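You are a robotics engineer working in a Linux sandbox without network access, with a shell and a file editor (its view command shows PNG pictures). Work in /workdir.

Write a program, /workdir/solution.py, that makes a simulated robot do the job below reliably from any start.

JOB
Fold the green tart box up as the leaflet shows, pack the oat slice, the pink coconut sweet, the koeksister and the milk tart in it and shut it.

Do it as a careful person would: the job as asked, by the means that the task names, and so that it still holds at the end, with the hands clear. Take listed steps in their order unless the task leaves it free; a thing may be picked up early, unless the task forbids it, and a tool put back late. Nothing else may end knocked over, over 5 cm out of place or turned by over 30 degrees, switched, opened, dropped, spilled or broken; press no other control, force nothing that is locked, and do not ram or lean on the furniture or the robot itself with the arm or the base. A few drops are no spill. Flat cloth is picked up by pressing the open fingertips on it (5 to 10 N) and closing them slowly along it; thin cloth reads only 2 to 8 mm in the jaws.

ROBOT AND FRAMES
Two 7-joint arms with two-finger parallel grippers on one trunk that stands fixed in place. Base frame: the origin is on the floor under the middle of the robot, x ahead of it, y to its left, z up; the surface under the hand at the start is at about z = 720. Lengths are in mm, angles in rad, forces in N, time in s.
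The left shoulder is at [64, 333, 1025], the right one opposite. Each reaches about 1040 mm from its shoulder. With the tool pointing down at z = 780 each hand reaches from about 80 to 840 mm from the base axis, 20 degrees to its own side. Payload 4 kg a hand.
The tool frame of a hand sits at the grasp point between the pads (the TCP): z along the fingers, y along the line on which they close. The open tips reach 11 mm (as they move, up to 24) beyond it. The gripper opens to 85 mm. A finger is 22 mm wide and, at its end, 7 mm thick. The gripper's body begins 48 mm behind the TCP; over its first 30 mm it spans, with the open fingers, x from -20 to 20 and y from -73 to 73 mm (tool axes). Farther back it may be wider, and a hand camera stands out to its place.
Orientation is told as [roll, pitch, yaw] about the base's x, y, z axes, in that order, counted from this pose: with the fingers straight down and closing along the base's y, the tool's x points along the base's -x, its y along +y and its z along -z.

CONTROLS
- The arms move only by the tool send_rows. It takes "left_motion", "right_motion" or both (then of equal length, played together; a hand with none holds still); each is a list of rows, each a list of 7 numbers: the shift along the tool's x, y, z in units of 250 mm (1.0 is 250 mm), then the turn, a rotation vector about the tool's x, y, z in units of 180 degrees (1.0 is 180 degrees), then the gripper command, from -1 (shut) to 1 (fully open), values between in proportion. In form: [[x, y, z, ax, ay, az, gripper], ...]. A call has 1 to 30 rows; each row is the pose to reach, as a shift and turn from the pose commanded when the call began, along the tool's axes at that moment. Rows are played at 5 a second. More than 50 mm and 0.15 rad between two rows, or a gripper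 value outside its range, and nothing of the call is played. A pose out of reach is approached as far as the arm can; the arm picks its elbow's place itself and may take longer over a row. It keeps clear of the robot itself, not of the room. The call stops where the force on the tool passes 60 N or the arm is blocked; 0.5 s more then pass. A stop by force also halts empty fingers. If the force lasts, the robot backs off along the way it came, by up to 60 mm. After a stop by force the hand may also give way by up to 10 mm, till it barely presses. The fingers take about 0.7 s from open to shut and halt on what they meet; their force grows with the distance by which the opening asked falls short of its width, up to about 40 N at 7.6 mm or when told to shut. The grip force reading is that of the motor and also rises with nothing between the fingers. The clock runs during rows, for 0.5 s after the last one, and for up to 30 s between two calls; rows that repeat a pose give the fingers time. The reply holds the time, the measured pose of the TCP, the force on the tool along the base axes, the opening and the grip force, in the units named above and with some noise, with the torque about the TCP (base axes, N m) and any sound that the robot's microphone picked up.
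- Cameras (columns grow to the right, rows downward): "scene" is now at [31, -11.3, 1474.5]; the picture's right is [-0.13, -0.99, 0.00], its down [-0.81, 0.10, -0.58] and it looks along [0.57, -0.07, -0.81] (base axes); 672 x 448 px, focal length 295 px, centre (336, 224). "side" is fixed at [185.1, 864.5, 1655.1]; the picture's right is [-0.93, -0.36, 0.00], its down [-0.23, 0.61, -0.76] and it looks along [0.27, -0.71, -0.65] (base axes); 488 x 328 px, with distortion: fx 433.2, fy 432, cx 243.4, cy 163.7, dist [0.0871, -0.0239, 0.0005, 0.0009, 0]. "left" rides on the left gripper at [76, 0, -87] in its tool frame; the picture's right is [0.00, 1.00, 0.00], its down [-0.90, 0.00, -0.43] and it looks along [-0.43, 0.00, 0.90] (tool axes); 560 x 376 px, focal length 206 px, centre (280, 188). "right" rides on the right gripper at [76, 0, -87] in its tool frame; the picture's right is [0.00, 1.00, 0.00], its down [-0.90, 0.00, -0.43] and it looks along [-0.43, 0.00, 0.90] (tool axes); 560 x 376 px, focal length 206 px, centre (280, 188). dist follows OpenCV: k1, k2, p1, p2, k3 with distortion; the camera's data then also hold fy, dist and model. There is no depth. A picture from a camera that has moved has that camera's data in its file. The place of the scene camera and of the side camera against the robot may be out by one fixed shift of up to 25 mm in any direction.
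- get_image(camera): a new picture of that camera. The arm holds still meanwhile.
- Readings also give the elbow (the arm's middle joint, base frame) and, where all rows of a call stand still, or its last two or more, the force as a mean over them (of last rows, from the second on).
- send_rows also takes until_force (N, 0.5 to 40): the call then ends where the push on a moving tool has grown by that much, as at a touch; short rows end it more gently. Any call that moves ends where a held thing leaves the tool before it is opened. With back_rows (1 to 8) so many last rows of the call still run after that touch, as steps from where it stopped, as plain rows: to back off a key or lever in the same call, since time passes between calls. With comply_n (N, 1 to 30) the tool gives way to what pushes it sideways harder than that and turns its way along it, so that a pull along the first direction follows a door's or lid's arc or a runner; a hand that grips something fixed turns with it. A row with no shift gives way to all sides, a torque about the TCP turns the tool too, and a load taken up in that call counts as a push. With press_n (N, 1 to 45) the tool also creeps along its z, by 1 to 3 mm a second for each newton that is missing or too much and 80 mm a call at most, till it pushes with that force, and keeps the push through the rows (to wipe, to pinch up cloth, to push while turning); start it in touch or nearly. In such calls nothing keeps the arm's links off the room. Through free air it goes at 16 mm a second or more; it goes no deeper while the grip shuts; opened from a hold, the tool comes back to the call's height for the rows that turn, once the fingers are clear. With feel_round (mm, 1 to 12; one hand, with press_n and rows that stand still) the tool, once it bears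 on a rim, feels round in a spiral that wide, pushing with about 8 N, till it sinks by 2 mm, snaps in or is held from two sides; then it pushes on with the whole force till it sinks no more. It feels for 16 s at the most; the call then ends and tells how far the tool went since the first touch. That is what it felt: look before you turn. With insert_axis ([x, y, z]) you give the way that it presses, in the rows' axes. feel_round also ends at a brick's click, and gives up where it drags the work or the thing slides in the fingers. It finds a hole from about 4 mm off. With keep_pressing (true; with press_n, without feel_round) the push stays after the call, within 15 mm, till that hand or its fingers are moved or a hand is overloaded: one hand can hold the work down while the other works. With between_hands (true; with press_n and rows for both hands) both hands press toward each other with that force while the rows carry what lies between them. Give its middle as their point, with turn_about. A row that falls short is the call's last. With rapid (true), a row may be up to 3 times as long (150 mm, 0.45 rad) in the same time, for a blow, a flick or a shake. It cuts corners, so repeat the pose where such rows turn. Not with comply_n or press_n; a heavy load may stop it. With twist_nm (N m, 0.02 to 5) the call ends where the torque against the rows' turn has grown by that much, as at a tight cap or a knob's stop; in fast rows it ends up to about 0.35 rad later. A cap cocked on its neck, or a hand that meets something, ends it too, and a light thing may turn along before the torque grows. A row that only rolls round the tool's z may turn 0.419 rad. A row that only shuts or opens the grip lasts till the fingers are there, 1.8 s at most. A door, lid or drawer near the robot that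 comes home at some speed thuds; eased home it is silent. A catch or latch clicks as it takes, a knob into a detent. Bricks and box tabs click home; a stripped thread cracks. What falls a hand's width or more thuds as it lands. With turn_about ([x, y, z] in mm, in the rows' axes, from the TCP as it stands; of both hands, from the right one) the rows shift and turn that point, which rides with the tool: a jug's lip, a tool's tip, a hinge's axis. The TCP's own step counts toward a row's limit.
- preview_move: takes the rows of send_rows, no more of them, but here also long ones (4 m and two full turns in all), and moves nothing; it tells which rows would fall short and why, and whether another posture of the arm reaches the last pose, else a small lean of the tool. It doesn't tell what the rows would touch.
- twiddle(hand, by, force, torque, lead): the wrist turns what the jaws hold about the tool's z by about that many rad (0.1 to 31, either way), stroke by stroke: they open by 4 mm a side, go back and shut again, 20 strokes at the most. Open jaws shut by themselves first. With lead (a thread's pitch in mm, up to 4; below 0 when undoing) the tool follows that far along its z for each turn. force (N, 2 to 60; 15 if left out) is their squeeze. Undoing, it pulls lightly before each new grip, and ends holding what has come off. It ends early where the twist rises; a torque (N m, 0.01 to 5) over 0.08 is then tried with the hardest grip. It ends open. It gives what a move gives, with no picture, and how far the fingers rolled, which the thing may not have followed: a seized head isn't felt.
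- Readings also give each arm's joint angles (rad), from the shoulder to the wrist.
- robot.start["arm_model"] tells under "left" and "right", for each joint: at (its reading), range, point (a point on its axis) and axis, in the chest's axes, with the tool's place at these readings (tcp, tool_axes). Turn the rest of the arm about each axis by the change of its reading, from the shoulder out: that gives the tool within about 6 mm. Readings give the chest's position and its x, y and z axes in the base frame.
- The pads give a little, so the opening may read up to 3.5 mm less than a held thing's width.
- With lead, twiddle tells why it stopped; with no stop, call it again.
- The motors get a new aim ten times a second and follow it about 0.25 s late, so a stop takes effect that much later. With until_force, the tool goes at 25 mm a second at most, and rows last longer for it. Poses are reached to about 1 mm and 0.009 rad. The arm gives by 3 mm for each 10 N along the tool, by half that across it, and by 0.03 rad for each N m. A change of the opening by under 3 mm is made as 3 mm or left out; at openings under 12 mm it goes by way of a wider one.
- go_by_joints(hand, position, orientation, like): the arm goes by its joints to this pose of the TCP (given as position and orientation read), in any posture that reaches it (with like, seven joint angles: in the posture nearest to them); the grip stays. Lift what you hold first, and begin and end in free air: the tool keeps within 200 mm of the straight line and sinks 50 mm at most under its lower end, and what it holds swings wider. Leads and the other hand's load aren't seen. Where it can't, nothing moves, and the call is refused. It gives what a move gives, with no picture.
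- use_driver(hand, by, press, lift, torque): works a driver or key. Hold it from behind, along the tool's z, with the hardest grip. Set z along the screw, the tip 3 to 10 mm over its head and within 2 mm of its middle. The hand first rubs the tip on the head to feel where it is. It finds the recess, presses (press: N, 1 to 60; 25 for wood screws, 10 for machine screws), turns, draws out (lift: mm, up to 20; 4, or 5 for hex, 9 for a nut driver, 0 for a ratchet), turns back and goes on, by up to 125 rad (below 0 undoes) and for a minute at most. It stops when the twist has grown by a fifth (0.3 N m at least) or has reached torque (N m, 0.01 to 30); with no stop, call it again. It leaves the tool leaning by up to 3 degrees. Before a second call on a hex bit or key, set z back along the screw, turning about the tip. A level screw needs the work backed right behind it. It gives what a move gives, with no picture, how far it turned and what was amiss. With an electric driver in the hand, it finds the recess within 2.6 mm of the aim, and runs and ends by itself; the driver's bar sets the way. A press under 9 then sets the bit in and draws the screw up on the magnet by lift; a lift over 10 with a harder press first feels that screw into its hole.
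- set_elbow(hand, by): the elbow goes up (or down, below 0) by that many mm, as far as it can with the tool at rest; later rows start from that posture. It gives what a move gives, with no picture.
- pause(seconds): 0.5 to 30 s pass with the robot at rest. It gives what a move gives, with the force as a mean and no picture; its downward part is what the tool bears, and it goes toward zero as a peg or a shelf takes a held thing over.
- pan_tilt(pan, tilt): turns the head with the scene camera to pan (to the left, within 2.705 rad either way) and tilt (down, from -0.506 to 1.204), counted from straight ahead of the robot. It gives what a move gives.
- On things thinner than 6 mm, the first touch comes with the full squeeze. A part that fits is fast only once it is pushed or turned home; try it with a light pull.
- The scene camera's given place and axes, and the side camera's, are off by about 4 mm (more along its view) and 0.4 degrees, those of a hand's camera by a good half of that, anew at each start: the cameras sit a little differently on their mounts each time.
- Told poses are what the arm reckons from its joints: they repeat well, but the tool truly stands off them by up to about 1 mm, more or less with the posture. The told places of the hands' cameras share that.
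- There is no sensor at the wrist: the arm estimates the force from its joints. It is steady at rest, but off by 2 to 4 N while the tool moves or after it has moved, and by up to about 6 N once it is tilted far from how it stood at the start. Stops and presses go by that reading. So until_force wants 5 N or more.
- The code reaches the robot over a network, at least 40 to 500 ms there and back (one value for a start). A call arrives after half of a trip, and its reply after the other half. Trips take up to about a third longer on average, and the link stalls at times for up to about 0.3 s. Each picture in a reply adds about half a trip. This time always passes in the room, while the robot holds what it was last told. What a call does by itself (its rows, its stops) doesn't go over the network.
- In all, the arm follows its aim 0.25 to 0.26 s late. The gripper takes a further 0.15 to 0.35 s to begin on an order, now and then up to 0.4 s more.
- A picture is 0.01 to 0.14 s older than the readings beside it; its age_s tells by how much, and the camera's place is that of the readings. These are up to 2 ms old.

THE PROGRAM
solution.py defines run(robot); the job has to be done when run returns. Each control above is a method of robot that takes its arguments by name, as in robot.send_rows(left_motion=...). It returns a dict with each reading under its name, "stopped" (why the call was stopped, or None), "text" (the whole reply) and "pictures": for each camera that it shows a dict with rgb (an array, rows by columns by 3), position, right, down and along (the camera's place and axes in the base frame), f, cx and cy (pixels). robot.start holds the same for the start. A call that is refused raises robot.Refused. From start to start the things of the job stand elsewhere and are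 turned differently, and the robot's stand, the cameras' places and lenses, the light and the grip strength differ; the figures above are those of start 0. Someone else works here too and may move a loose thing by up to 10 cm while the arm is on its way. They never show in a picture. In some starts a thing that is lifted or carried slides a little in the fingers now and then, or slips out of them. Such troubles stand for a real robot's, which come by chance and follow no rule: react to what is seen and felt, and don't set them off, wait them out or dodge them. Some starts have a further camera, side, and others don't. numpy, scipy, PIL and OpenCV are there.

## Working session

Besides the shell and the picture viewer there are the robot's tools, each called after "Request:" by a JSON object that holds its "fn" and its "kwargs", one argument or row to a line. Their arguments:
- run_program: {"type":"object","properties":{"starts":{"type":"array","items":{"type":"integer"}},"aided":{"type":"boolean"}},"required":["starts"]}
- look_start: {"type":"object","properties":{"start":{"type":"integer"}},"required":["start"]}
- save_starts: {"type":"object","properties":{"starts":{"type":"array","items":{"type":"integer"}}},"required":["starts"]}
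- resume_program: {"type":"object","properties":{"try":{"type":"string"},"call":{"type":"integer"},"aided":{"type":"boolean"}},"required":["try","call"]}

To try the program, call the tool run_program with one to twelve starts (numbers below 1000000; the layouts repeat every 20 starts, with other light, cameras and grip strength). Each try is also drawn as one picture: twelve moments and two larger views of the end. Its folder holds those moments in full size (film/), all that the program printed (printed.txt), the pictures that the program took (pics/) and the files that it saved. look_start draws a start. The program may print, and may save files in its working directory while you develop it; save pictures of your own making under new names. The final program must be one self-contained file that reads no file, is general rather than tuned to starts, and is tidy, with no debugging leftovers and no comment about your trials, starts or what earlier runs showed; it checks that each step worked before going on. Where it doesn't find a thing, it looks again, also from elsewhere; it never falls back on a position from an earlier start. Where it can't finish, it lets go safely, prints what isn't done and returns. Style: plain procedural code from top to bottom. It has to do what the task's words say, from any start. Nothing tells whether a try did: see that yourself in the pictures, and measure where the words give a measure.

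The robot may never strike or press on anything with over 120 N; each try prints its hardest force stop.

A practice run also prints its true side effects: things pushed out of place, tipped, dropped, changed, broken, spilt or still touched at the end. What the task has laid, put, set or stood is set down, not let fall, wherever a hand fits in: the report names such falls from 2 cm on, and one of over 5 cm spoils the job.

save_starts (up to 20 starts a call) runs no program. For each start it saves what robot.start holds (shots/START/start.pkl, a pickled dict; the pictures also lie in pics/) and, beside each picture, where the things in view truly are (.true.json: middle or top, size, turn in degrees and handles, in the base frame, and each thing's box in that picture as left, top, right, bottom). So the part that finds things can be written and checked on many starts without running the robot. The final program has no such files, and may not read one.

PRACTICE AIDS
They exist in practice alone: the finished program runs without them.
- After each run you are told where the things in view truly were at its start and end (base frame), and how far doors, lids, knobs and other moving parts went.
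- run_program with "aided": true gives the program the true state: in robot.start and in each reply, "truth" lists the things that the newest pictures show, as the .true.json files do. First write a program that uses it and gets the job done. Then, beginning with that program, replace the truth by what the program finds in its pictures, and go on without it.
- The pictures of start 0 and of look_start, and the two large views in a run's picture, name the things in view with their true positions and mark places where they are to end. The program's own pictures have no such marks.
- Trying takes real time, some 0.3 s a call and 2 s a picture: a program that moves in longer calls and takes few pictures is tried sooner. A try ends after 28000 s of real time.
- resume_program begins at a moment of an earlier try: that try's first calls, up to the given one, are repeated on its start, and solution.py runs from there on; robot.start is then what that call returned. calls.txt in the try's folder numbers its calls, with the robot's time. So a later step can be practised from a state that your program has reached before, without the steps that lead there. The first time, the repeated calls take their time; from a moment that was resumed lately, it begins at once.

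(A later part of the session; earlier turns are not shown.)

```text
truly, parts that move: green tart box left back ear turns from 90 (shut) to 0 (open) degrees: 0 at the start, -9.2 to 150.8 on the way, 89.5 at the end; green tart box left side turns from 90 (shut) to 0 (open) degrees: 0 at the start, 0 to 139 on the way, 90.4 at the end; green tart box left lid wing turns from 90 (shut) to 0 (open) degrees: 0 at the start, 0 to 152.8 on the way, 90.5 at the end; green tart box left front ear turns from 90 (shut) to 0 (open) degrees: -0 at the start, -9.2 to 149.6 on the way, 89.6 at the end; green tart box back wall turns from 90 (shut) to 0 (open) degrees: -0 at the start, -0.1 to 90.5 on the way, 87.5 at the end; green tart box inner wall turns from 90 (shut) to 0 (open) degrees: 0 at the start, 0 to 132.7 on the way, 94.1 at the end; green tart box wall top turns from 90 (shut) to 0 (open) degrees: -0 at the start, -0.1 to 90.3 on the way, 85 at the end; green tart box lid turns from 90 (shut) to 0 (open) degrees: 0 at the start, 0 to 92.3 on the way, 92.3 at the end
The box is folded, packed and shut.

start 13: the program ran to its end; ended at 902 s after 378 calls; force stops 0; side effects: none; picture: runs/068_start13/film.png
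truly, at the start (base frame, mm): green tart box middle [600.0, -29.0, 721.0], turned 0.0 degrees; oat slice middle [550.0, -367.0, 739.0], turned -96.0 degrees; green tart box inside top [600.0, -27.0, 723.0], turned 0.0 degrees; pink coconut sweet middle [484.0, -366.0, 740.0], turned -84.0 degrees; koeksister middle [614.0, -367.0, 740.0], turned -87.0 degrees; milk tart middle [684.0, -368.0, 740.0], turned -91.0 degrees; cake board middle [586.0, -367.0, 725.0], turned -91.0 degrees; green tart box left side middle [483.0, -29.0, 721.0], turned to 0.0 degrees (shut 90.0, open 0.0); green tart box left back ear middle [483.0, 93.0, 721.0], turned to 0.0 degrees (shut 90.0, open 0.0); green tart box inner wall middle [600.0, -208.0, 721.0], turned to 0.0 degrees (shut 90.0, open 0.0); green tart box left front ear middle [483.0, -151.0, 721.0], turned to -0.0 degrees (shut 90.0, open 0.0); green tart box wall top middle [600.0, -180.0, 721.0], turned to -0.0 degrees (shut 90.0, open 0.0); green tart box left lid wing middle [493.0, 214.0, 721.0], turned to 0.0 degrees (shut 90.0, open 0.0); green tart box back wall middle [600.0, 93.0, 721.0], turned to -0.0 degrees (shut 90.0, open 0.0); green tart box front wall middle [600.0, -151.0, 721.0], turned to -0.0 degrees (shut 90.0, open 0.0); green tart box right front ear middle [717.0, -151.0, 721.0], turned to -0.0 degrees (shut 90.0, open 0.0)
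truly, at the end (base frame, mm): green tart box middle [598.0, -35.0, 721.0], turned 0.0 degrees; oat slice middle [626.0, -74.0, 732.0], turned -90.0 degrees; green tart box inside top [598.0, -33.0, 723.0], turned 0.0 degrees; pink coconut sweet middle [565.0, 15.0, 733.0], turned -90.0 degrees; koeksister middle [564.0, -60.0, 733.0], turned -90.0 degrees; milk tart middle [619.0, 2.0, 733.0], turned -1.0 degrees; green tart box wall top middle [598.0, -128.0, 773.0], turned to 87.1 degrees (shut 90.0, open 0.0); green tart box front wall middle [598.0, -131.0, 747.0], turned to 89.4 degrees (shut 90.0, open 0.0); green tart box lid flap middle [598.0, -120.0, 752.0], turned to 87.3 degrees (shut 90.0, open 0.0); green tart box inner wall middle [598.0, -124.0, 748.0], turned to 92.0 degrees (shut 90.0, open 0.0); green tart box right front ear middle [661.0, -128.0, 747.0], turned to 89.6 degrees (shut 90.0, open 0.0); green tart box left front ear middle [536.0, -128.0, 747.0], turned to 89.6 degrees (shut 90.0, open 0.0); cake board middle [586.0, -367.0, 725.0], turned -91.0 degrees; green tart box lid middle [599.0, -27.0, 773.0], turned to 92.4 degrees (shut 90.0, open 0.0); green tart box left lid wing middle [512.0, -31.0, 753.0], turned to 90.9 degrees (shut 90.0, open 0.0); green tart box right lid wing middle [685.0, -31.0, 753.0], turned to 90.9 degrees (shut 90.0, open 0.0)
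truly, parts that move: green tart box left side turns from 90 (shut) to 0 (open) degrees: 0 at the start, 0 to 139.1 on the way, 89.4 at the end; green tart box left back ear turns from 90 (shut) to 0 (open) degrees: 0 at the start, -9.3 to 151.1 on the way, 89.4 at the end; green tart box inner wall turns from 90 (shut) to 0 (open) degrees: 0 at the start, 0 to 128.7 on the way, 92 at the end; green tart box left front ear turns from 90 (shut) to 0 (open) degrees: -0 at the start, -9.3 to 149.7 on the way, 89.6 at the end; green tart box wall top turns from 90 (shut) to 0 (open) degrees: -0 at the start, -0.4 to 91.7 on the way, 87.1 at the end; green tart box left lid wing turns from 90 (shut) to 0 (open) degrees: 0 at the start, 0 to 153.9 on the way, 90.9 at the end; green tart box back wall turns from 90 (shut) to 0 (open) degrees: -0 at the start, -0.2 to 90.5 on the way, 87.5 at the end; green tart box front wall turns from 90 (shut) to 0 (open) degrees: -0 at the start, -0 to 90.6 on the way, 89.4 at the end
The box is folded, packed and shut.

start 14: the program ran to its end; ended at 929 s after 379 calls; force stops 0; side effects: none; picture: runs/068_start14/film.png
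truly, at the start (base frame, mm): green tart box middle [600.0, -29.0, 721.0], turned 0.0 degrees; oat slice middle [563.0, -352.0, 739.0], turned -101.0 degrees; green tart box inside top [600.0, -27.0, 723.0], turned 0.0 degrees; pink coconut sweet middle [497.0, -345.0, 740.0], turned -89.0 degrees; koeksister middle [627.0, -359.0, 740.0], turned -92.0 degrees; milk tart middle [696.0, -367.0, 740.0], turned -96.0 degrees; green tart box left side middle [483.0, -29.0, 721.0], turned to 0.0 degrees (shut 90.0, open 0.0); green tart box left back ear middle [483.0, 93.0, 721.0], turned to 0.0 degrees (shut 90.0, open 0.0); cake board middle [599.0, -356.0, 725.0], turned -96.0 degrees; green tart box left front ear middle [483.0, -151.0, 721.0], turned to -0.0 degrees (shut 90.0, open 0.0); green tart box left lid wing middle [493.0, 214.0, 721.0], turned to 0.0 degrees (shut 90.0, open 0.0); green tart box back wall middle [600.0, 93.0, 721.0], turned to -0.0 degrees (shut 90.0, open 0.0); green tart box inner wall middle [600.0, -208.0, 721.0], turned to 0.0 degrees (shut 90.0, open 0.0); green tart box wall top middle [600.0, -180.0, 721.0], turned to -0.0 degrees (shut 90.0, open 0.0); green tart box front wall middle [600.0, -151.0, 721.0], turned to -0.0 degrees (shut 90.0, open 0.0); green tart box lid middle [600.0, 210.0, 721.0], turned to 0.0 degrees (shut 90.0, open 0.0)
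truly, at the end (base frame, mm): green tart box middle [598.0, -33.0, 721.0], turned 0.0 degrees; oat slice middle [627.0, -72.0, 732.0], turned -90.0 degrees; green tart box inside top [598.0, -31.0, 723.0], turned 0.0 degrees; pink coconut sweet middle [564.0, 18.0, 733.0], turned -89.0 degrees; koeksister middle [564.0, -57.0, 733.0], turned -89.0 degrees; milk tart middle [619.0, 4.0, 733.0], turned -7.0 degrees; green tart box wall top middle [598.0, -127.0, 773.0], turned to 85.5 degrees (shut 90.0, open 0.0); green tart box front wall middle [598.0, -130.0, 747.0], turned to 89.5 degrees (shut 90.0, open 0.0); green tart box lid flap middle [598.0, -119.0, 752.0], turned to 89.5 degrees (shut 90.0, open 0.0); green tart box inner wall middle [598.0, -123.0, 748.0], turned to 93.6 degrees (shut 90.0, open 0.0); green tart box right front ear middle [661.0, -126.0, 747.0], turned to 89.6 degrees (shut 90.0, open 0.0); green tart box left front ear middle [536.0, -127.0, 747.0], turned to 89.6 degrees (shut 90.0, open 0.0); cake board middle [599.0, -356.0, 725.0], turned -96.0 degrees; green tart box lid middle [598.0, -28.0, 773.0], turned to 90.5 degrees (shut 90.0, open 0.0); green tart box right lid wing middle [684.0, -31.0, 753.0], turned to 91.5 degrees (shut 90.0, open 0.0); green tart box left lid wing middle [511.0, -31.0, 753.0], turned to 91.8 degrees (shut 90.0, open 0.0)
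truly, parts that move: green tart box left side turns from 90 (shut) to 0 (open) degrees: 0 at the start, 0 to 139.4 on the way, 90.7 at the end; green tart box left back ear turns from 90 (shut) to 0 (open) degrees: 0 at the start, -10.1 to 150.7 on the way, 89.6 at the end; green tart box left front ear turns from 90 (shut) to 0 (open) degrees: -0 at the start, -10.1 to 150.3 on the way, 89.6 at the end; green tart box left lid wing turns from 90 (shut) to 0 (open) degrees: 0 at the start, 0 to 154.9 on the way, 91.8 at the end; green tart box back wall turns from 90 (shut) to 0 (open) degrees: -0 at the start, -0.1 to 90.5 on the way, 89.4 at the end; green tart box inner wall turns from 90 (shut) to 0 (open) degrees: 0 at the start, 0 to 131.6 on the way, 93.6 at the end; green tart box wall top turns from 90 (shut) to 0 (open) degrees: -0 at the start, -0.2 to 90.7 on the way, 85.5 at the end; green tart box front wall turns from 90 (shut) to 0 (open) degrees: -0 at the start, -0 to 90.7 on the way, 89.5 at the end
The box is folded, packed and shut.

start 15: the program ran to its end; ended at 1331 s after 545 calls; force stops 0; side effects: milk tart was let fall 4 cm into its place; picture: runs/068_start15/film.png
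truly, at the start (base frame, mm): green tart box middle [600.0, -29.0, 721.0], turned 0.0 degrees; oat slice middle [562.0, -351.0, 739.0], turned -89.0 degrees; green tart box inside top [600.0, -27.0, 723.0], turned 0.0 degrees; pink coconut sweet middle [496.0, -358.0, 740.0], turned -77.0 degrees; koeksister middle [625.0, -344.0, 740.0], turned -80.0 degrees; milk tart middle [695.0, -337.0, 740.0], turned -84.0 degrees; green tart box left side middle [483.0, -29.0, 721.0], turned to 0.0 degrees (shut 90.0, open 0.0); cake board middle [598.0, -347.0, 725.0], turned -84.0 degrees; green tart box left back ear middle [483.0, 93.0, 721.0], turned to 0.0 degrees (shut 90.0, open 0.0); green tart box left front ear middle [483.0, -151.0, 721.0], turned to -0.0 degrees (shut 90.0, open 0.0); green tart box inner wall middle [600.0, -208.0, 721.0], turned to 0.0 degrees (shut 90.0, open 0.0); green tart box left lid wing middle [493.0, 214.0, 721.0], turned to 0.0 degrees (shut 90.0, open 0.0); green tart box wall top middle [600.0, -180.0, 721.0], turned to -0.0 degrees (shut 90.0, open 0.0); green tart box back wall middle [600.0, 93.0, 721.0], turned to -0.0 degrees (shut 90.0, open 0.0); green tart box front wall middle [600.0, -151.0, 721.0], turned to -0.0 degrees (shut 90.0, open 0.0); green tart box lid middle [600.0, 210.0, 721.0], turned to 0.0 degrees (shut 90.0, open 0.0)
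truly, at the end (base frame, mm): green tart box middle [596.0, 19.0, 721.0], turned 4.0 degrees; oat slice middle [625.0, -20.0, 732.0], turned -86.0 degrees; green tart box inside top [596.0, 21.0, 723.0], turned 4.0 degrees; pink coconut sweet middle [558.0, 67.0, 733.0], turned -86.0 degrees; koeksister middle [562.0, -8.0, 733.0], turned -86.0 degrees; milk tart middle [625.0, -36.0, 751.0], turned -10.0 degrees; green tart box lid flap middle [581.0, 255.0, 918.0], turned to 65.8 degrees (shut 90.0, open 0.0); green tart box wall top middle [602.0, -74.0, 773.0], turned to 88.4 degrees (shut 90.0, open 0.0); green tart box lid middle [584.0, 210.0, 827.0], turned to 13.8 degrees (shut 90.0, open 0.0); green tart box right lid wing middle [672.0, 201.0, 842.0], turned to 91.1 degrees (shut 90.0, open 0.0); green tart box front wall middle [602.0, -78.0, 747.0], turned to 89.4 degrees (shut 90.0, open 0.0); green tart box left lid wing middle [498.0, 190.0, 842.0], turned to 90.3 degrees (shut 90.0, open 0.0); cake board middle [598.0, -347.0, 725.0], turned -84.0 degrees; green tart box inner wall middle [602.0, -71.0, 748.0], turned to 90.8 degrees (shut 90.0, open 0.0); green tart box left front ear middle [540.0, -78.0, 747.0], turned to 89.6 degrees (shut 90.0, open 0.0); green tart box right front ear middle [665.0, -70.0, 747.0], turned to 89.6 degrees (shut 90.0, open 0.0)
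truly, parts that move: green tart box left side turns from 90 (shut) to 0 (open) degrees: 0 at the start, 0 to 137.2 on the way, 90.1 at the end; green tart box left back ear turns from 90 (shut) to 0 (open) degrees: 0 at the start, -5.5 to 150.3 on the way, 87.1 at the end; green tart box left front ear turns from 90 (shut) to 0 (open) degrees: -0 at the start, -5.5 to 150.9 on the way, 89.6 at the end; green tart box inner wall turns from 90 (shut) to 0 (open) degrees: 0 at the start, 0 to 131.1 on the way, 90.8 at the end; green tart box left lid wing turns from 90 (shut) to 0 (open) degrees: 0 at the start, -0.1 to 152.1 on the way, 90.3 at the end; green tart box wall top turns from 90 (shut) to 0 (open) degrees: -0 at the start, -0.3 to 90.7 on the way, 88.4 at the end; green tart box back wall turns from 90 (shut) to 0 (open) degrees: -0 at the start, -0.2 to 90.5 on the way, 39.4 at the end; green tart box front wall turns from 90 (shut) to 0 (open) degrees: -0 at the start, -0 to 90.6 on the way, 89.4 at the end
Setback: the milk tart is not in its place.
Setback: the milk tart is not in its place.
Setback: the milk tart is not in its place.
Not done: pack the milk tart; shut the lid.

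start 16: the program ran to its end; ended at 938 s after 386 calls; force stops 0; side effects: none; picture: runs/068_start16/film.png
truly, at the start (base frame, mm): green tart box middle [602.0, -29.0, 721.0], turned 0.0 degrees; oat slice middle [554.0, -346.0, 739.0], turned -95.0 degrees; green tart box inside top [602.0, -27.0, 723.0], turned 0.0 degrees; pink coconut sweet middle [488.0, -345.0, 740.0], turned -83.0 degrees; koeksister middle [618.0, -346.0, 740.0], turned -86.0 degrees; milk tart middle [688.0, -346.0, 740.0], turned -90.0 degrees; green tart box left side middle [484.0, -29.0, 721.0], turned to 0.0 degrees (shut 90.0, open 0.0); cake board middle [590.0, -346.0, 725.0], turned -90.0 degrees; green tart box left back ear middle [484.0, 93.0, 721.0], turned to 0.0 degrees (shut 90.0, open 0.0); green tart box left front ear middle [485.0, -152.0, 721.0], turned to -0.0 degrees (shut 90.0, open 0.0); green tart box left lid wing middle [494.0, 214.0, 721.0], turned to 0.0 degrees (shut 90.0, open 0.0); green tart box back wall middle [601.0, 93.0, 721.0], turned to -0.0 degrees (shut 90.0, open 0.0); green tart box front wall middle [602.0, -151.0, 721.0], turned to -0.0 degrees (shut 90.0, open 0.0); green tart box wall top middle [602.0, -180.0, 721.0], turned to -0.0 degrees (shut 90.0, open 0.0); green tart box inner wall middle [602.0, -208.0, 721.0], turned to 0.0 degrees (shut 90.0, open 0.0); green tart box lid middle [601.0, 210.0, 721.0], turned to 0.0 degrees (shut 90.0, open 0.0)
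truly, at the end (base frame, mm): green tart box middle [602.0, -37.0, 721.0], turned 0.0 degrees; oat slice middle [628.0, -77.0, 732.0], turned -90.0 degrees; green tart box inside top [602.0, -35.0, 723.0], turned 0.0 degrees; pink coconut sweet middle [568.0, 14.0, 733.0], turned -90.0 degrees; koeksister middle [567.0, -63.0, 733.0], turned -90.0 degrees; milk tart middle [623.0, 1.0, 733.0], turned 0.0 degrees; green tart box wall top middle [601.0, -130.0, 773.0], turned to 83.8 degrees (shut 90.0, open 0.0); green tart box front wall middle [601.0, -134.0, 747.0], turned to 89.5 degrees (shut 90.0, open 0.0); green tart box lid flap middle [601.0, -122.0, 752.0], turned to 87.5 degrees (shut 90.0, open 0.0); green tart box inner wall middle [601.0, -126.0, 748.0], turned to 95.3 degrees (shut 90.0, open 0.0); green tart box left front ear middle [539.0, -130.0, 747.0], turned to 89.6 degrees (shut 90.0, open 0.0); green tart box right front ear middle [664.0, -130.0, 747.0], turned to 89.6 degrees (shut 90.0, open 0.0); cake board middle [590.0, -346.0, 725.0], turned -90.0 degrees; green tart box lid middle [602.0, -30.0, 773.0], turned to 92.2 degrees (shut 90.0, open 0.0); green tart box left lid wing middle [515.0, -33.0, 753.0], turned to 91.1 degrees (shut 90.0, open 0.0); green tart box right lid wing middle [688.0, -33.0, 753.0], turned to 90.8 degrees (shut 90.0, open 0.0)
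truly, parts that move: green tart box left side turns from 90 (shut) to 0 (open) degrees: 0 at the start, 0 to 139.7 on the way, 89.1 at the end; green tart box left back ear turns from 90 (shut) to 0 (open) degrees: 0 at the start, -10.6 to 150.4 on the way, 89.5 at the end; green tart box left front ear turns from 90 (shut) to 0 (open) degrees: -0 at the start, -10.6 to 150.3 on the way, 89.6 at the end; green tart box left lid wing turns from 90 (shut) to 0 (open) degrees: 0 at the start, 0 to 154.6 on the way, 91.1 at the end; green tart box back wall turns from 90 (shut) to 0 (open) degrees: -0 at the start, -0.7 to 90.5 on the way, 87.5 at the end; green tart box front wall turns from 90 (shut) to 0 (open) degrees: -0 at the start, -0 to 90.7 on the way, 89.5 at the end; green tart box wall top turns from 90 (shut) to 0 (open) degrees: -0 at the start, -0.5 to 88.7 on the way, 83.8 at the end; green tart box inner wall turns from 90 (shut) to 0 (open) degrees: 0 at the start, 0 to 128.5 on the way, 95.3 at the end
#219 SUM shifted {'y': np.float64(-22.324273608252103)} | r 0,-100,22 F-0,1,4 w9.8 lf=0 B602,-29,0
#361 SUM shifted {'y': np.float64(-21.430065997957314)} l=13 lf=66 llw=92 rlw=91 B602,-29,0
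The box is folded, packed and shut.

start 18: the program ran to its end; ended at 945 s after 379 calls; force stops 0; side effects: none; picture: runs/068_start18/film.png
truly, at the start (base frame, mm): green tart box middle [600.0, -29.0, 721.0], turned 0.0 degrees; oat slice middle [554.0, -343.0, 739.0], turned -103.0 degrees; green tart box inside top [600.0, -27.0, 723.0], turned 0.0 degrees; pink coconut sweet middle [489.0, -334.0, 740.0], turned -91.0 degrees; koeksister middle [617.0, -352.0, 740.0], turned -94.0 degrees; milk tart middle [687.0, -362.0, 740.0], turned -98.0 degrees; cake board middle [590.0, -348.0, 725.0], turned -98.0 degrees; green tart box left back ear middle [483.0, 93.0, 721.0], turned to 0.0 degrees (shut 90.0, open 0.0); green tart box left side middle [483.0, -29.0, 721.0], turned to 0.0 degrees (shut 90.0, open 0.0); green tart box inner wall middle [600.0, -208.0, 721.0], turned to 0.0 degrees (shut 90.0, open 0.0); green tart box left lid wing middle [493.0, 214.0, 721.0], turned to 0.0 degrees (shut 90.0, open 0.0); green tart box left front ear middle [483.0, -151.0, 721.0], turned to -0.0 degrees (shut 90.0, open 0.0); green tart box wall top middle [600.0, -180.0, 721.0], turned to -0.0 degrees (shut 90.0, open 0.0); green tart box back wall middle [600.0, 94.0, 721.0], turned to -0.0 degrees (shut 90.0, open 0.0); green tart box front wall middle [600.0, -151.0, 721.0], turned to -0.0 degrees (shut 90.0, open 0.0); green tart box lid middle [600.0, 211.0, 721.0], turned to 0.0 degrees (shut 90.0, open 0.0)
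truly, at the end (base frame, mm): green tart box middle [599.0, -33.0, 721.0], turned 1.0 degrees; oat slice middle [626.0, -71.0, 732.0], turned -89.0 degrees; green tart box inside top [599.0, -32.0, 723.0], turned 1.0 degrees; pink coconut sweet middle [564.0, 18.0, 733.0], turned -89.0 degrees; koeksister middle [564.0, -57.0, 733.0], turned -89.0 degrees; milk tart middle [618.0, 4.0, 733.0], turned -8.0 degrees; green tart box wall top middle [601.0, -127.0, 773.0], turned to 89.9 degrees (shut 90.0, open 0.0); green tart box front wall middle [601.0, -130.0, 747.0], turned to 89.4 degrees (shut 90.0, open 0.0); green tart box lid flap middle [600.0, -119.0, 751.0], turned to 87.1 degrees (shut 90.0, open 0.0); green tart box inner wall middle [600.0, -123.0, 747.0], turned to 89.3 degrees (shut 90.0, open 0.0); green tart box right front ear middle [663.0, -126.0, 747.0], turned to 89.6 degrees (shut 90.0, open 0.0); green tart box left front ear middle [538.0, -128.0, 747.0], turned to 89.6 degrees (shut 90.0, open 0.0); cake board middle [590.0, -348.0, 725.0], turned -98.0 degrees; green tart box lid middle [599.0, -26.0, 772.0], turned to 92.5 degrees (shut 90.0, open 0.0); green tart box right lid wing middle [686.0, -28.0, 752.0], turned to 91.7 degrees (shut 90.0, open 0.0); green tart box left lid wing middle [513.0, -31.0, 752.0], turned to 91.2 degrees (shut 90.0, open 0.0)
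truly, parts that move: green tart box left back ear turns from 90 (shut) to 0 (open) degrees: 0 at the start, -12.8 to 150.1 on the way, 89.5 at the end; green tart box left side turns from 90 (shut) to 0 (open) degrees: 0 at the start, 0 to 140.8 on the way, 90.2 at the end; green tart box inner wall turns from 90 (shut) to 0 (open) degrees: 0 at the start, 0 to 129.5 on the way, 89.3 at the end; green tart box left lid wing turns from 90 (shut) to 0 (open) degrees: 0 at the start, 0 to 154.2 on the way, 91.2 at the end; green tart box left front ear turns from 90 (shut) to 0 (open) degrees: -0 at the start, -12.9 to 150.7 on the way, 89.6 at the end; green tart box wall top turns from 90 (shut) to 0 (open) degrees: -0 at the start, -0.5 to 93.9 on the way, 89.9 at the end; green tart box back wall turns from 90 (shut) to 0 (open) degrees: -0 at the start, -0.1 to 90.5 on the way, 87.5 at the end; green tart box front wall turns from 90 (shut) to 0 (open) degrees: -0 at the start, -0 to 90.6 on the way, 89.4 at the end
The box is folded, packed and shut.

start 19: the program ran to its end; ended at 954 s after 378 calls; force stops 0; side effects: none; picture: runs/068_start19/film.png
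truly, at the start (base frame, mm): green tart box middle [600.0, -29.0, 721.0], turned 0.0 degrees; oat slice middle [562.0, -346.0, 739.0], turned -100.0 degrees; green tart box inside top [600.0, -27.0, 723.0], turned 0.0 degrees; pink coconut sweet middle [496.0, -341.0, 740.0], turned -88.0 degrees; koeksister middle [625.0, -352.0, 740.0], turned -91.0 degrees; milk tart middle [695.0, -358.0, 740.0], turned -95.0 degrees; green tart box left back ear middle [483.0, 93.0, 721.0], turned to 0.0 degrees (shut 90.0, open 0.0); green tart box left side middle [483.0, -29.0, 721.0], turned to 0.0 degrees (shut 90.0, open 0.0); green tart box back wall middle [600.0, 93.0, 721.0], turned to -0.0 degrees (shut 90.0, open 0.0); green tart box left lid wing middle [493.0, 214.0, 721.0], turned to 0.0 degrees (shut 90.0, open 0.0); green tart box left front ear middle [483.0, -151.0, 721.0], turned to -0.0 degrees (shut 90.0, open 0.0); green tart box lid middle [600.0, 210.0, 721.0], turned to 0.0 degrees (shut 90.0, open 0.0); green tart box front wall middle [600.0, -151.0, 721.0], turned to -0.0 degrees (shut 90.0, open 0.0); green tart box right back ear middle [717.0, 93.0, 721.0], turned to 0.0 degrees (shut 90.0, open 0.0); green tart box right side middle [717.0, -29.0, 721.0], turned to 0.0 degrees (shut 90.0, open 0.0); green tart box wall top middle [600.0, -180.0, 721.0], turned to -0.0 degrees (shut 90.0, open 0.0)
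truly, at the end (base frame, mm): green tart box middle [600.0, -32.0, 721.0], turned 0.0 degrees; oat slice middle [628.0, -71.0, 732.0], turned -90.0 degrees; green tart box inside top [600.0, -30.0, 723.0], turned 0.0 degrees; pink coconut sweet middle [566.0, 19.0, 733.0], turned -89.0 degrees; koeksister middle [566.0, -58.0, 733.0], turned -89.0 degrees; milk tart middle [622.0, 8.0, 733.0], turned -5.0 degrees; green tart box wall top middle [601.0, -125.0, 773.0], turned to 84.5 degrees (shut 90.0, open 0.0); green tart box front wall middle [601.0, -129.0, 747.0], turned to 89.5 degrees (shut 90.0, open 0.0); green tart box lid flap middle [601.0, -117.0, 752.0], turned to 87.4 degrees (shut 90.0, open 0.0); green tart box inner wall middle [601.0, -121.0, 748.0], turned to 94.7 degrees (shut 90.0, open 0.0); green tart box right front ear middle [663.0, -125.0, 747.0], turned to 89.6 degrees (shut 90.0, open 0.0); green tart box left front ear middle [539.0, -126.0, 746.0], turned to 89.6 degrees (shut 90.0, open 0.0); cake board middle [598.0, -350.0, 725.0], turned -95.0 degrees; green tart box lid middle [600.0, -25.0, 773.0], turned to 92.3 degrees (shut 90.0, open 0.0); green tart box right lid wing middle [687.0, -28.0, 753.0], turned to 91.6 degrees (shut 90.0, open 0.0); green tart box left lid wing middle [514.0, -29.0, 753.0], turned to 91.8 degrees (shut 90.0, open 0.0)
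truly, parts that move: green tart box left back ear turns from 90 (shut) to 0 (open) degrees: 0 at the start, -6.5 to 150.1 on the way, 89.5 at the end; green tart box left side turns from 90 (shut) to 0 (open) degrees: 0 at the start, 0 to 137.7 on the way, 91.1 at the end; green tart box back wall turns from 90 (shut) to 0 (open) degrees: -0 at the start, -0.2 to 90.5 on the way, 87.5 at the end; green tart box left lid wing turns from 90 (shut) to 0 (open) degrees: 0 at the start, 0 to 154.7 on the way, 91.8 at the end; green tart box left front ear turns from 90 (shut) to 0 (open) degrees: -0 at the start, -6.5 to 150.7 on the way, 89.6 at the end; green tart box lid turns from 90 (shut) to 0 (open) degrees: 0 at the start, 0 to 92.3 on the way, 92.3 at the end; green tart box front wall turns from 90 (shut) to 0 (open) degrees: -0 at the start, -0 to 90.7 on the way, 89.5 at the end; green tart box right back ear turns from 90 (shut) to 0 (open) degrees: 0 at the start, -3.9 to 150.3 on the way, 89.4 at the end
The box is folded, packed and shut.

start 20: the program ran to its end; ended at 1040 s after 379 calls; force stops 0; side effects: none; picture: runs/068_start20/film.png
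truly, at the start (base frame, mm): green tart box middle [600.0, -29.0, 721.0], turned 0.0 degrees; oat slice middle [558.0, -349.0, 739.0], turned -110.0 degrees; green tart box inside top [600.0, -27.0, 723.0], turned 0.0 degrees; pink coconut sweet middle [494.0, -332.0, 740.0], turned -98.0 degrees; koeksister middle [619.0, -366.0, 740.0], turned -101.0 degrees; milk tart middle [687.0, -385.0, 740.0], turned -105.0 degrees; cake board middle [592.0, -359.0, 725.0], turned -105.0 degrees; green tart box left side middle [483.0, -29.0, 721.0], turned to 0.0 degrees (shut 90.0, open 0.0); green tart box left back ear middle [483.0, 93.0, 721.0], turned to 0.0 degrees (shut 90.0, open 0.0); green tart box left front ear middle [483.0, -151.0, 721.0], turned to -0.0 degrees (shut 90.0, open 0.0); green tart box left lid wing middle [493.0, 214.0, 721.0], turned to 0.0 degrees (shut 90.0, open 0.0); green tart box back wall middle [600.0, 94.0, 721.0], turned to -0.0 degrees (shut 90.0, open 0.0); green tart box inner wall middle [600.0, -208.0, 721.0], turned to 0.0 degrees (shut 90.0, open 0.0); green tart box lid middle [600.0, 211.0, 721.0], turned to 0.0 degrees (shut 90.0, open 0.0); green tart box front wall middle [600.0, -151.0, 721.0], turned to -0.0 degrees (shut 90.0, open 0.0)
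truly, at the end (base frame, mm): green tart box middle [599.0, -34.0, 721.0], turned 0.0 degrees; oat slice middle [625.0, -73.0, 732.0], turned -91.0 degrees; green tart box inside top [599.0, -32.0, 723.0], turned 0.0 degrees; pink coconut sweet middle [566.0, 18.0, 733.0], turned -91.0 degrees; koeksister middle [564.0, -55.0, 733.0], turned -91.0 degrees; milk tart middle [618.0, 3.0, 733.0], turned -16.0 degrees; green tart box wall top middle [598.0, -127.0, 773.0], turned to 84.7 degrees (shut 90.0, open 0.0); green tart box front wall middle [598.0, -130.0, 747.0], turned to 89.5 degrees (shut 90.0, open 0.0); green tart box lid flap middle [598.0, -119.0, 751.0], turned to 87.2 degrees (shut 90.0, open 0.0); green tart box inner wall middle [598.0, -123.0, 748.0], turned to 94.5 degrees (shut 90.0, open 0.0); green tart box right front ear middle [661.0, -127.0, 747.0], turned to 89.6 degrees (shut 90.0, open 0.0); green tart box left front ear middle [536.0, -126.0, 747.0], turned to 89.6 degrees (shut 90.0, open 0.0); cake board middle [593.0, -359.0, 725.0], turned -105.0 degrees; green tart box lid middle [599.0, -26.0, 772.0], turned to 92.5 degrees (shut 90.0, open 0.0); green tart box right lid wing middle [686.0, -30.0, 752.0], turned to 90.9 degrees (shut 90.0, open 0.0); green tart box left lid wing middle [512.0, -29.0, 752.0], turned to 90.8 degrees (shut 90.0, open 0.0)
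truly, parts that move: green tart box left side turns from 90 (shut) to 0 (open) degrees: 0 at the start, 0 to 139.4 on the way, 89.2 at the end; green tart box left back ear turns from 90 (shut) to 0 (open) degrees: 0 at the start, -9.9 to 149.9 on the way, 89.4 at the end; green tart box left front ear turns from 90 (shut) to 0 (open) degrees: -0 at the start, -9.9 to 149.8 on the way, 89.6 at the end; green tart box left lid wing turns from 90 (shut) to 0 (open) degrees: 0 at the start, 0 to 153.6 on the way, 90.8 at the end; green tart box back wall turns from 90 (shut) to 0 (open) degrees: -0 at the start, -0.2 to 90.5 on the way, 87.5 at the end; green tart box inner wall turns from 90 (shut) to 0 (open) degrees: 0 at the start, 0 to 130.4 on the way, 94.5 at the end; green tart box lid turns from 90 (shut) to 0 (open) degrees: 0 at the start, 0 to 92.5 on the way, 92.5 at the end; green tart box front wall turns from 90 (shut) to 0 (open) degrees: -0 at the start, -0 to 90.7 on the way, 89.5 at the end
#354 SUM shifted {'y': np.float64(-20.87130805389634)} l=14 lf=66 llw=91 rlw=91 B600,-29,0
The box is folded, packed and shut.
```

```bash
cd /workdir; cp -r src src_068; sed -n '/== s7/,$p' runs/068_start15/log.txt | grep -v "fit.* 0\.[0-5]" | cut -c1-140 | head -60
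```

```text
== s7 #266 t708
#271   fit oat  0.99/0.50 [ -38.8 -322.8   10. ] y92 p0 true [ -38.5 -324.5   10. ] t0
#271   fit pink 1.00/0.15 [-104.5 -329.5   10. ] y103 p0 true [-104.6 -331.1   10. ] t0
#271   fit koek 0.95/0.54 [  25.  -316.5   10. ] y100 p0 true [  24.5 -317.9   10. ] t0
#275   fit oat  0.99/0.53 [ -39. -323.   10.] y90 p0 true [ -38.5 -324.5   10. ] t0
#277 down [0. 0. 0.] 0.0 | r -38,-323,11 F-0,-0,2 w59.1  B600,-28,0
#278 grip | r -39,-323,11 F1,0,0 w42.1  B600,-28,0
#281   fit oat  0.94/0.63 [ 27.7 -38.2  67. ] y90 p0 true [ 28.2 -40.9  68. ] t0
#283 set 0.0 | r 28,-39,4 F1,-0,1 w42.1  B600,-28,0
#286   fit oat  0.86/0.50 [ 27.2 -38.2   3. ] y90 p0 true [ 28.2 -41.9   3. ] t0
== s8 #286 t750
#291   fit pink 1.00/0.15 [-104.8 -329.8   10. ] y103 p0 true [-104.6 -331.1   10. ] t0
#295   fit pink 1.00/0.23 [-105.  -329.5   10. ] y103 p0 true [-104.6 -331.1   10. ] t0
#297 down [0. 0. 0.] 0.0 | r -105,-329,11 F1,-0,2 w51.6  B600,-28,0
#298 grip | r -105,-330,11 F1,-1,1 w34.0  B600,-28,0
#301   fit pink 0.88/0.09 [-34.3  51.8  67. ] y90 p0 true [-33.3  49.4  67. ] t0
#303 set 0.0 | r -33,51,3 F1,0,2 w34.0  B600,-28,0
#306   fit pink 0.97/0.00 [-33.2  51.2   3. ] y90 p0 true [-33.3  49.4   3. ] t0
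== s9 #306 t792
#311   fit koek 0.95/0.53 [  24.8 -316.2   10. ] y100 p0 true [  24.5 -317.9   10. ] t0
#311   fit oat  0.60/0.94 [  97. -308.   10.] y120 p0 true [ 28.2 -41.9   3. ] t0
#311   fit milk 0.94/0.57 [  94. -309.   10.] y90 p0 true [  94.5 -311.3   10. ] t0
#315   fit koek 0.93/0.47 [  23. -317.   10.] y100 p0 true [  24.5 -317.9   10. ] t0
#317 down [0. 0. 0.] 0.0 | r 23,-317,11 F0,-1,2 w45.6  B600,-28,0
#318 grip | r 23,-317,11 F0,-1,2 w27.3  B600,-28,0
#321   fit koek 0.93/0.64 [-35.2 -17.3  55. ] y91 p-20 true [-34.7 -25.5  67. ] t0
#323 set 0.0 | r -34,-24,4 F0,-0,2 w27.3  B600,-28,0
#326   fit koek 0.93/0.38 [-34.8 -23.8   3. ] y91 p0 true [-34.7 -25.5   3. ] t0
== s10 #326 t833
#331   fit milk 0.94/0.60 [  93.8 -309.2   10. ] y90 p0 true [  94.5 -311.3   10. ] t0
#331   fit oat  0.60/0.94 [  97.  -307.5   10. ] y119 p0 true [ 28.2 -41.9   3. ] t0
#339   fit milk 1.00/0.56 [  30.8 -310.8   10. ] y90 p0 true [  30.5 -312.9   10. ] t0
#343   fit milk 0.99/0.58 [  30.5 -311.5   10. ] y90 p0 true [  30.5 -312.9   10. ] t0
#345 down [0. 0. 0.] 0.0 | r 30,-312,11 F2,-0,2 w72.1  B600,-28,0
#346 grip | r 30,-312,11 F1,0,0 w54.3  B600,-28,0
  ! #348 stopped in row 13 (right hand): the held thing left the tool
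#359   fit milk 0.81/0.62 [ 29.2 -49.8  10.5] y78 p-18 true [ 27.1 -57.9  21. ] t0
#359   fit oat  0.62/0.76 [ 30.5 -57.    3. ] y92 p0 true [ 28.2 -41.9   3. ] t0
#359   fit pink 0.70/0.25 [-33.5  48.5   3. ] y90 p0 true [-33.3  49.4   3. ] t0
#359   fit koek 0.92/0.41 [-34. -23.   3.] y90 p0 true [-34.7 -25.5   3. ] t0
#371   fit milk 0.83/0.59 [ 29.2 -49.8  10.5] y70 p-18 true [ 27.1 -57.9  21. ] t0
#371   fit oat  0.62/0.76 [ 33. -57.   3.] y89 p0 true [ 28.2 -41.9   3. ] t0
#371   fit pink 0.77/0.24 [-34.   48.5   3. ] y90 p0 true [-33.3  49.4   3. ] t0
#371   fit koek 0.92/0.41 [-34.5 -23.    3. ] y90 p0 true [-34.7 -25.5   3. ] t0
#375   fit milk 0.63/0.72 [ 32.  -34.5  10.5] y-9 p-18 true [ 27.1 -57.9  21. ] t0
#383   fit milk 0.80/0.60 [ 28.8 -49.2  10.5] y89 p-18 true [ 27.1 -57.9  21. ] t0
#383   fit oat  0.64/0.75 [ 30. -57.   3.] y90 p0 true [ 28.2 -41.9   3. ] t0
#383   fit pink 0.77/0.25 [-33.5  49.    3. ] y90 p0 true [-33.3  49.4   3. ] t0
#383   fit koek 0.92/0.43 [-34. -23.   3.] y90 p0 true [-34.7 -25.5   3. ] t0
Setback: the milk tart is not in its place.
#387 at trouble | r 31,-59,41 F-0,-2,-0 w72.9  B600,-28,0
#408   fit milk 0.81/0.60 [ 28.2 -49.8  10.5] y89 p-18 true [ 27.1 -57.9  21. ] t0
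#408   fit oat  0.64/0.76 [ 29.5 -57.5   3. ] y90 p0 true [ 28.2 -41.9   3. ] t0
#408   fit pink 0.78/0.24 [-34.   48.5   3. ] y90 p0 true [-33.3  49.4   3. ] t0
#408   fit koek 0.92/0.41 [-34.5 -23.5   3. ] y90 p0 true [-34.7 -25.5   3. ] t0
#420   fit milk 0.81/0.61 [ 28.8 -49.8  10.5] y88 p-18 true [ 27.1 -57.9  21. ] t0
#420   fit oat  0.63/0.76 [ 30.  -57.5   3. ] y92 p0 true [ 28.2 -41.9   3. ] t0
#420   fit pink 0.76/0.24 [-33.5  48.5   3. ] y90 p0 true [-33.3  49.4   3. ] t0
#420   fit koek 0.92/0.41 [-34.  -23.5   3. ] y90 p0 true [-34.7 -25.5   3. ] t0
#432   fit milk 0.83/0.63 [ 30.2 -50.8  10.5] y65 p-18 true [ 27.1 -57.9  21. ] t0
```

```bash
cd /workdir && for s in 3 11 12 13 14 15 16 18 19 20; do echo "$s: $(grep -E 'tipped|over \||pressed|waited|seated' runs/068_start$s/log.txt | head -5 | sed -E 's/.*(tipped|over|pressed|waited|seated).* F[-0-9]+,[-0-9]+,([-0-9]+).* r .*(w[0-9.]+ )?fw.* iw=([0-9]+) ls=([0-9]+) rs=([0-9]+) wt=([0-9]+).*/\1 F\2 iw\4 wt\7 s\5,\6;/' | tr '\n' ' ')"; done; grep -A3 "SUM shifted" runs/068_start{3,16,20}/log.txt | cut -c1-170; grep -c . runs/068_start3/log.txt; grep -h "  ! " runs/068_start*/log.txt | grep -v click | sed -E 's/#[0-9]+//' | sort | uniq -c | sort -rn | cut -c1-170 | head
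```

```text
3: tipped F20 iw105 wt13 s92,92; over F2 iw121 wt57 s92,92; pressed F28 iw98 wt82 s91,89; waited F27 iw90 wt90 s91,89; seated F27 iw87 wt94 s91,90; 
11: tipped F19 iw108 wt10 s92,92; over F-1 iw121 wt58 s92,92; pressed F26 iw100 wt81 s90,89; waited F26 iw92 wt89 s90,89; seated F25 iw90 wt91 s90,89; 
12: tipped F14 iw107 wt10 s92,92; over F-1 iw121 wt57 s92,92; pressed F26 iw99 wt81 s90,89; waited F26 iw93 wt88 s90,89; seated F26 iw90 wt90 s90,89; 
13: tipped F15 iw107 wt10 s92,92; over F2 iw121 wt57 s92,92; pressed F24 iw99 wt81 s90,89; waited F24 iw93 wt88 s90,89; seated F23 iw89 wt92 s90,89; 
14: tipped F17 iw108 wt10 s92,92; over F1 iw121 wt57 s92,92; pressed F27 iw99 wt81 s91,89; waited F26 iw91 wt89 s91,89; seated F26 iw90 wt91 s91,89; 
15: tipped F24 iw108 wt10 s92,92; over F4 iw122 wt56 s92,92; pressed F29 iw99 wt81 s90,89; waited F29 iw97 wt83 s90,89; seated F28 iw90 wt91 s90,89; 
16: tipped F17 iw107 wt10 s92,92; over F6 iw120 wt59 s92,92; pressed F32 iw106 wt74 s88,88; waited F31 iw100 wt80 s89,89; seated F30 iw92 wt89 s89,89; 
18: tipped F18 iw108 wt10 s92,92; over F-1 iw121 wt57 s92,92; pressed F28 iw99 wt82 s90,89; waited F27 iw90 wt91 s90,89; seated F27 iw87 wt94 s90,90; 
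19: tipped F22 iw108 wt10 s92,92; over F3 iw120 wt58 s92,92; pressed F26 iw98 wt82 s91,89; waited F25 iw94 wt86 s91,89; seated F25 iw90 wt90 s91,89; 
20: tipped F14 iw109 wt10 s92,92; over F4 iw121 wt57 s92,92; pressed F27 iw97 wt84 s89,89; waited F26 iw91 wt90 s89,89; seated F26 iw90 wt91 s89,89; 
runs/068_start3/log.txt:#355 SUM shifted {'y': np.float64(-22.19799579008543)} l=14 lf=66 llw=91 rlw=91 B599,-30,0
runs/068_start3/log.txt-#355 seen n329 599.8,-30.1,-0.1 (599,-30,0) bw 39(nan) l 17(14)
runs/068_start3/log.txt-#359 behind | l -0,174,52 F-1,1,-3 | r 0,-108,29 F-2,1,1 bw=41 l=14 llw=91 rlw=91 B599,-29,0
runs/068_start3/log.txt-#361 upright | l 0,92,88 F1,2,-2 | r 0,-108,28 F-1,0,1 bw=87 l=21 rlw=91 B599,-30,0
--
runs/068_start16/log.txt:#219 SUM shifted {'y': np.float64(-22.324273608252103)} | r 0,-100,22 F-0,1,4 w9.8 lf=0 B602,-29,0
runs/068_start16/log.txt-#219 seen n281 602.1,-26.9,0.0 (602,-29,0) bw 38(nan) l 9(nan)
runs/068_start16/log.txt-== back #219 t530
runs/068_start16/log.txt-#224 wing | l -53,229,150 F-4,-0,4 w3.5 | r 1,-96,23 F3,1,4 w9.8 l=11 lf=-40 llw=155 B602,-30,0
--
runs/068_start16/log.txt:#361 SUM shifted {'y': np.float64(-21.430065997957314)} l=13 lf=66 llw=92 rlw=91 B602,-29,0
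runs/068_start16/log.txt-#361 seen n304 601.6,-30.0,-0.1 (602,-29,0) bw 42(nan) l 13(13)
runs/068_start16/log.txt-#365 behind | l -0,171,52 F-1,0,1 | r -0,-107,30 F2,-0,1 bw=41 l=13 llw=92 rlw=91 B602,-29,0
runs/068_start16/log.txt-#367 upright | l 1,93,89 F-2,3,-0 | r 0,-107,30 F1,-1,1 bw=87 l=20 rlw=91 B602,-29,0
--
runs/068_start20/log.txt:#354 SUM shifted {'y': np.float64(-20.87130805389634)} l=14 lf=66 llw=91 rlw=91 B600,-29,0
runs/068_start20/log.txt-#354 seen n293 600.0,-28.6,-0.4 (600,-29,0) bw 40(nan) l 16(14)
runs/068_start20/log.txt-#358 behind | l 1,174,51 F1,-1,-2 | r 0,-108,29 F-0,-1,-1 bw=41 l=14 llw=91 rlw=91 B600,-29,0
runs/068_start20/log.txt-#360 upright | l 1,93,87 F1,2,-1 | r 0,-108,29 F-0,-2,-1 bw=87 l=20 rlw=91 B600,-29,0
102
      3   !  stopped in row 24 (right hand): the held thing left the tool
      1   !  stopped in row 15 (right hand): the held thing left the tool
      1   !  stopped in row 13 (right hand): the held thing left the tool
```

```bash
cd /workdir && for s in 3 11 12 13 14 15 16 18 19 20; do echo "$s: $(sed -n '/== s7/,/== s11/p' runs/068_start$s/log.txt | grep -E -A3 '^#[0-9]+ grip' | grep -E 'grip|fit|!' | sed -E 's/.*grip.* w([0-9.]+).*/| w\1/; s/.*fit (....) ([0-9.]+).*true \[.* +([-0-9.]+) *\] t([0-9]+).*/\1 z\3 t\4/; s/.*stopped in row ([0-9]+).*/LEFT\1/' | tr '\n' ' ' | cut -c1-220)"; done; grep -n -E "B59[0-9],[0-9]|B6[0-9]+,[0-9]|B[0-9]+,-1[0-9],|down|set |at trouble|!" runs/068_start15/log.txt | tail -22 | cut -c1-140
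```

```text
3: | w42.0 oat  z68. t0 oat  z3. t0 | w34.0 pink z68. t0 pink z3. t0 | w26.4 koek z66. t0 koek z3. t0 | w54.0 milk z67. t0 milk z3. t0 
11: | w42.1 oat  z67. t0 oat  z3. t0 | w34.0 pink z67. t0 pink z3. t0 | w26.5 koek z66. t0 koek z3. t0 | w52.9 milk z64. t2 milk z3. t0 
12: | w42.0 oat  z68. t0 oat  z3. t0 | w34.1 pink z67. t0 pink z3. t0 | w26.4 koek z67. t0 koek z3. t0 | w51.3 milk z66. t0 milk z3. t0 
13: | w42.2 oat  z67. t0 oat  z3. t0 | w33.8 pink z68. t0 pink z3. t0 | w26.2 koek z67. t0 koek z3. t0 | w53.2 milk z66. t0 milk z3. t0 
14: | w42.0 oat  z68. t0 oat  z3. t0 | w34.0 pink z66. t0 pink z3. t0 | w26.0 koek z67. t0 koek z3. t0 | w54.4 milk z66. t0 milk z3. t0 
15: | w42.1 oat  z68. t0 oat  z3. t0 | w34.0 pink z67. t0 pink z3. t0 | w27.3 koek z67. t0 koek z3. t0 | w54.3 LEFT13 milk z21. t0 milk z21. t0 
16: | w42.1 oat  z67. t0 oat  z3. t0 | w33.9 pink z67. t0 pink z3. t0 | w26.5 koek z67. t0 koek z3. t0 | w53.4 milk z68. t0 milk z3. t0 
18: | w42.0 oat  z67. t0 oat  z3. t0 | w34.0 pink z66. t0 pink z3. t0 | w26.8 koek z67. t0 koek z3. t0 | w54.4 milk z66. t0 milk z3. t0 
19: | w42.0 oat  z66. t0 oat  z3. t0 | w33.9 pink z68. t0 pink z3. t0 | w26.1 koek z66. t0 koek z3. t0 | w53.1 milk z67. t1 milk z3. t0 
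20: | w42.0 oat  z67. t0 oat  z3. t0 | w34.0 pink z67. t0 pink z3. t0 | w24.4 koek z66. t0 koek z3. t0 | w54.5 milk z67. t0 milk z3. t0 
22:  ! #174 heard: click, click
48:#277 down [0. 0. 0.] 0.0 | r -38,-323,11 F-0,-0,2 w59.1  B600,-28,0
51:#283 set 0.0 | r 28,-39,4 F1,-0,1 w42.1  B600,-28,0
59:#297 down [0. 0. 0.] 0.0 | r -105,-329,11 F1,-0,2 w51.6  B600,-28,0
62:#303 set 0.0 | r -33,51,3 F1,0,2 w34.0  B600,-28,0
70:#317 down [0. 0. 0.] 0.0 | r 23,-317,11 F0,-1,2 w45.6  B600,-28,0
73:#323 set 0.0 | r -34,-24,4 F0,-0,2 w27.3  B600,-28,0
86:#345 down [0. 0. 0.] 0.0 | r 30,-312,11 F2,-0,2 w72.1  B600,-28,0
88:  ! #348 stopped in row 13 (right hand): the held thing left the tool
110:#387 at trouble | r 31,-59,41 F-0,-2,-0 w72.9  B600,-28,0
142:#460 at trouble | r 36,-64,49 F3,-4,10 w76.7  B597,-20,1
174:#533 at trouble | r 26,-10,43 F-1,-3,0 w72.9  B595,22,4
```

```bash
cd /workdir && cat pm.py; ls runs/068_start15/*.pkl | sed -n '/p34[0-9]/,/p376/p' | xargs -n1 basename | tr '\n' ' '
```

```text
import sys,pickle,glob,cv2,numpy as np
# usage: pm.py cols scale run:call[:cam] ...
cols=int(sys.argv[1]); sc=float(sys.argv[2]); ims=[]
for a in sys.argv[3:]:
    r,n,*c=a.split(':'); f=sorted(glob.glob(f'runs/{r}*/p{int(n):03d}_*.pkl'))[-1]
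    im=pickle.load(open(f,'rb'))['rgb'][:,:,::-1].copy()
    if c: x0,y0,x1,y1=map(int,c[0].split(',')); im=im[y0:y1,x0:x1]
    im=cv2.resize(im,None,fx=sc,fy=sc,interpolation=cv2.INTER_CUBIC if sc>1 else cv2.INTER_AREA)
    cv2.putText(im,f'{r[-7:]} {n}',(4,14),0,0.5,(0,255,255),1); ims.append(im)
H=max(i.shape[0] for i in ims);W=max(i.shape[1] for i in ims)
out=np.zeros((H*((len(ims)+cols-1)//cols),W*cols,3),np.uint8)
for k,im in enumerate(ims): out[k//cols*H:k//cols*H+im.shape[0],k%cols*W:k%cols*W+im.shape[1]]=im
cv2.imwrite('v/m.png',out)
p343_right.pkl p350_right.pkl p351_right.pkl p353_right.pkl p355_right.pkl p357_right.pkl p359_right.pkl p363_right.pkl p365_right.pkl p367_right.pkl p369_right.pkl p371_right.pkl p375_right.pkl p377_right.pkl p379_right.pkl p381_right.pkl p383_right.pkl p387_right.pkl p402_right.pkl p404_right.pkl p406_right.pkl p408_right.pkl p412_right.pkl p414_right.pkl p416_right.pkl p418_right.pkl p420_right.pkl p424_right.pkl p426_right.pkl p428_right.pkl p430_right.pkl p432_right.pkl p436_right.pkl p438_right.pkl p440_right.pkl p442_right.pkl p444_right.pkl p448_right.pkl p450_right.pkl p452_right.pkl p454_right.pkl p456_right.pkl p460_right.pkl p475_right.pkl p477_right.pkl p479_right.pkl p481_right.pkl p485_right.pkl p487_right.pkl p489_right.pkl p491_right.pkl p493_right.pkl p497_right.pkl p499_right.pkl p501_right.pkl p503_right.pkl p505_right.pkl p509_right.pkl p511_right.pkl p513_right.pkl p515_right.pkl p517_right.pkl p521_right.pkl p523_right.pkl p525_right.pkl p527_right.pkl p529_right.pkl p533_right.pkl 
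```

```bash
cd /workdir && python3 pm.py 3 0.8 068_start15:343 068_start15:350 068_start15:357 068_start15:359 068_start15:375 068_start15:460
```

```text
(no output)
```

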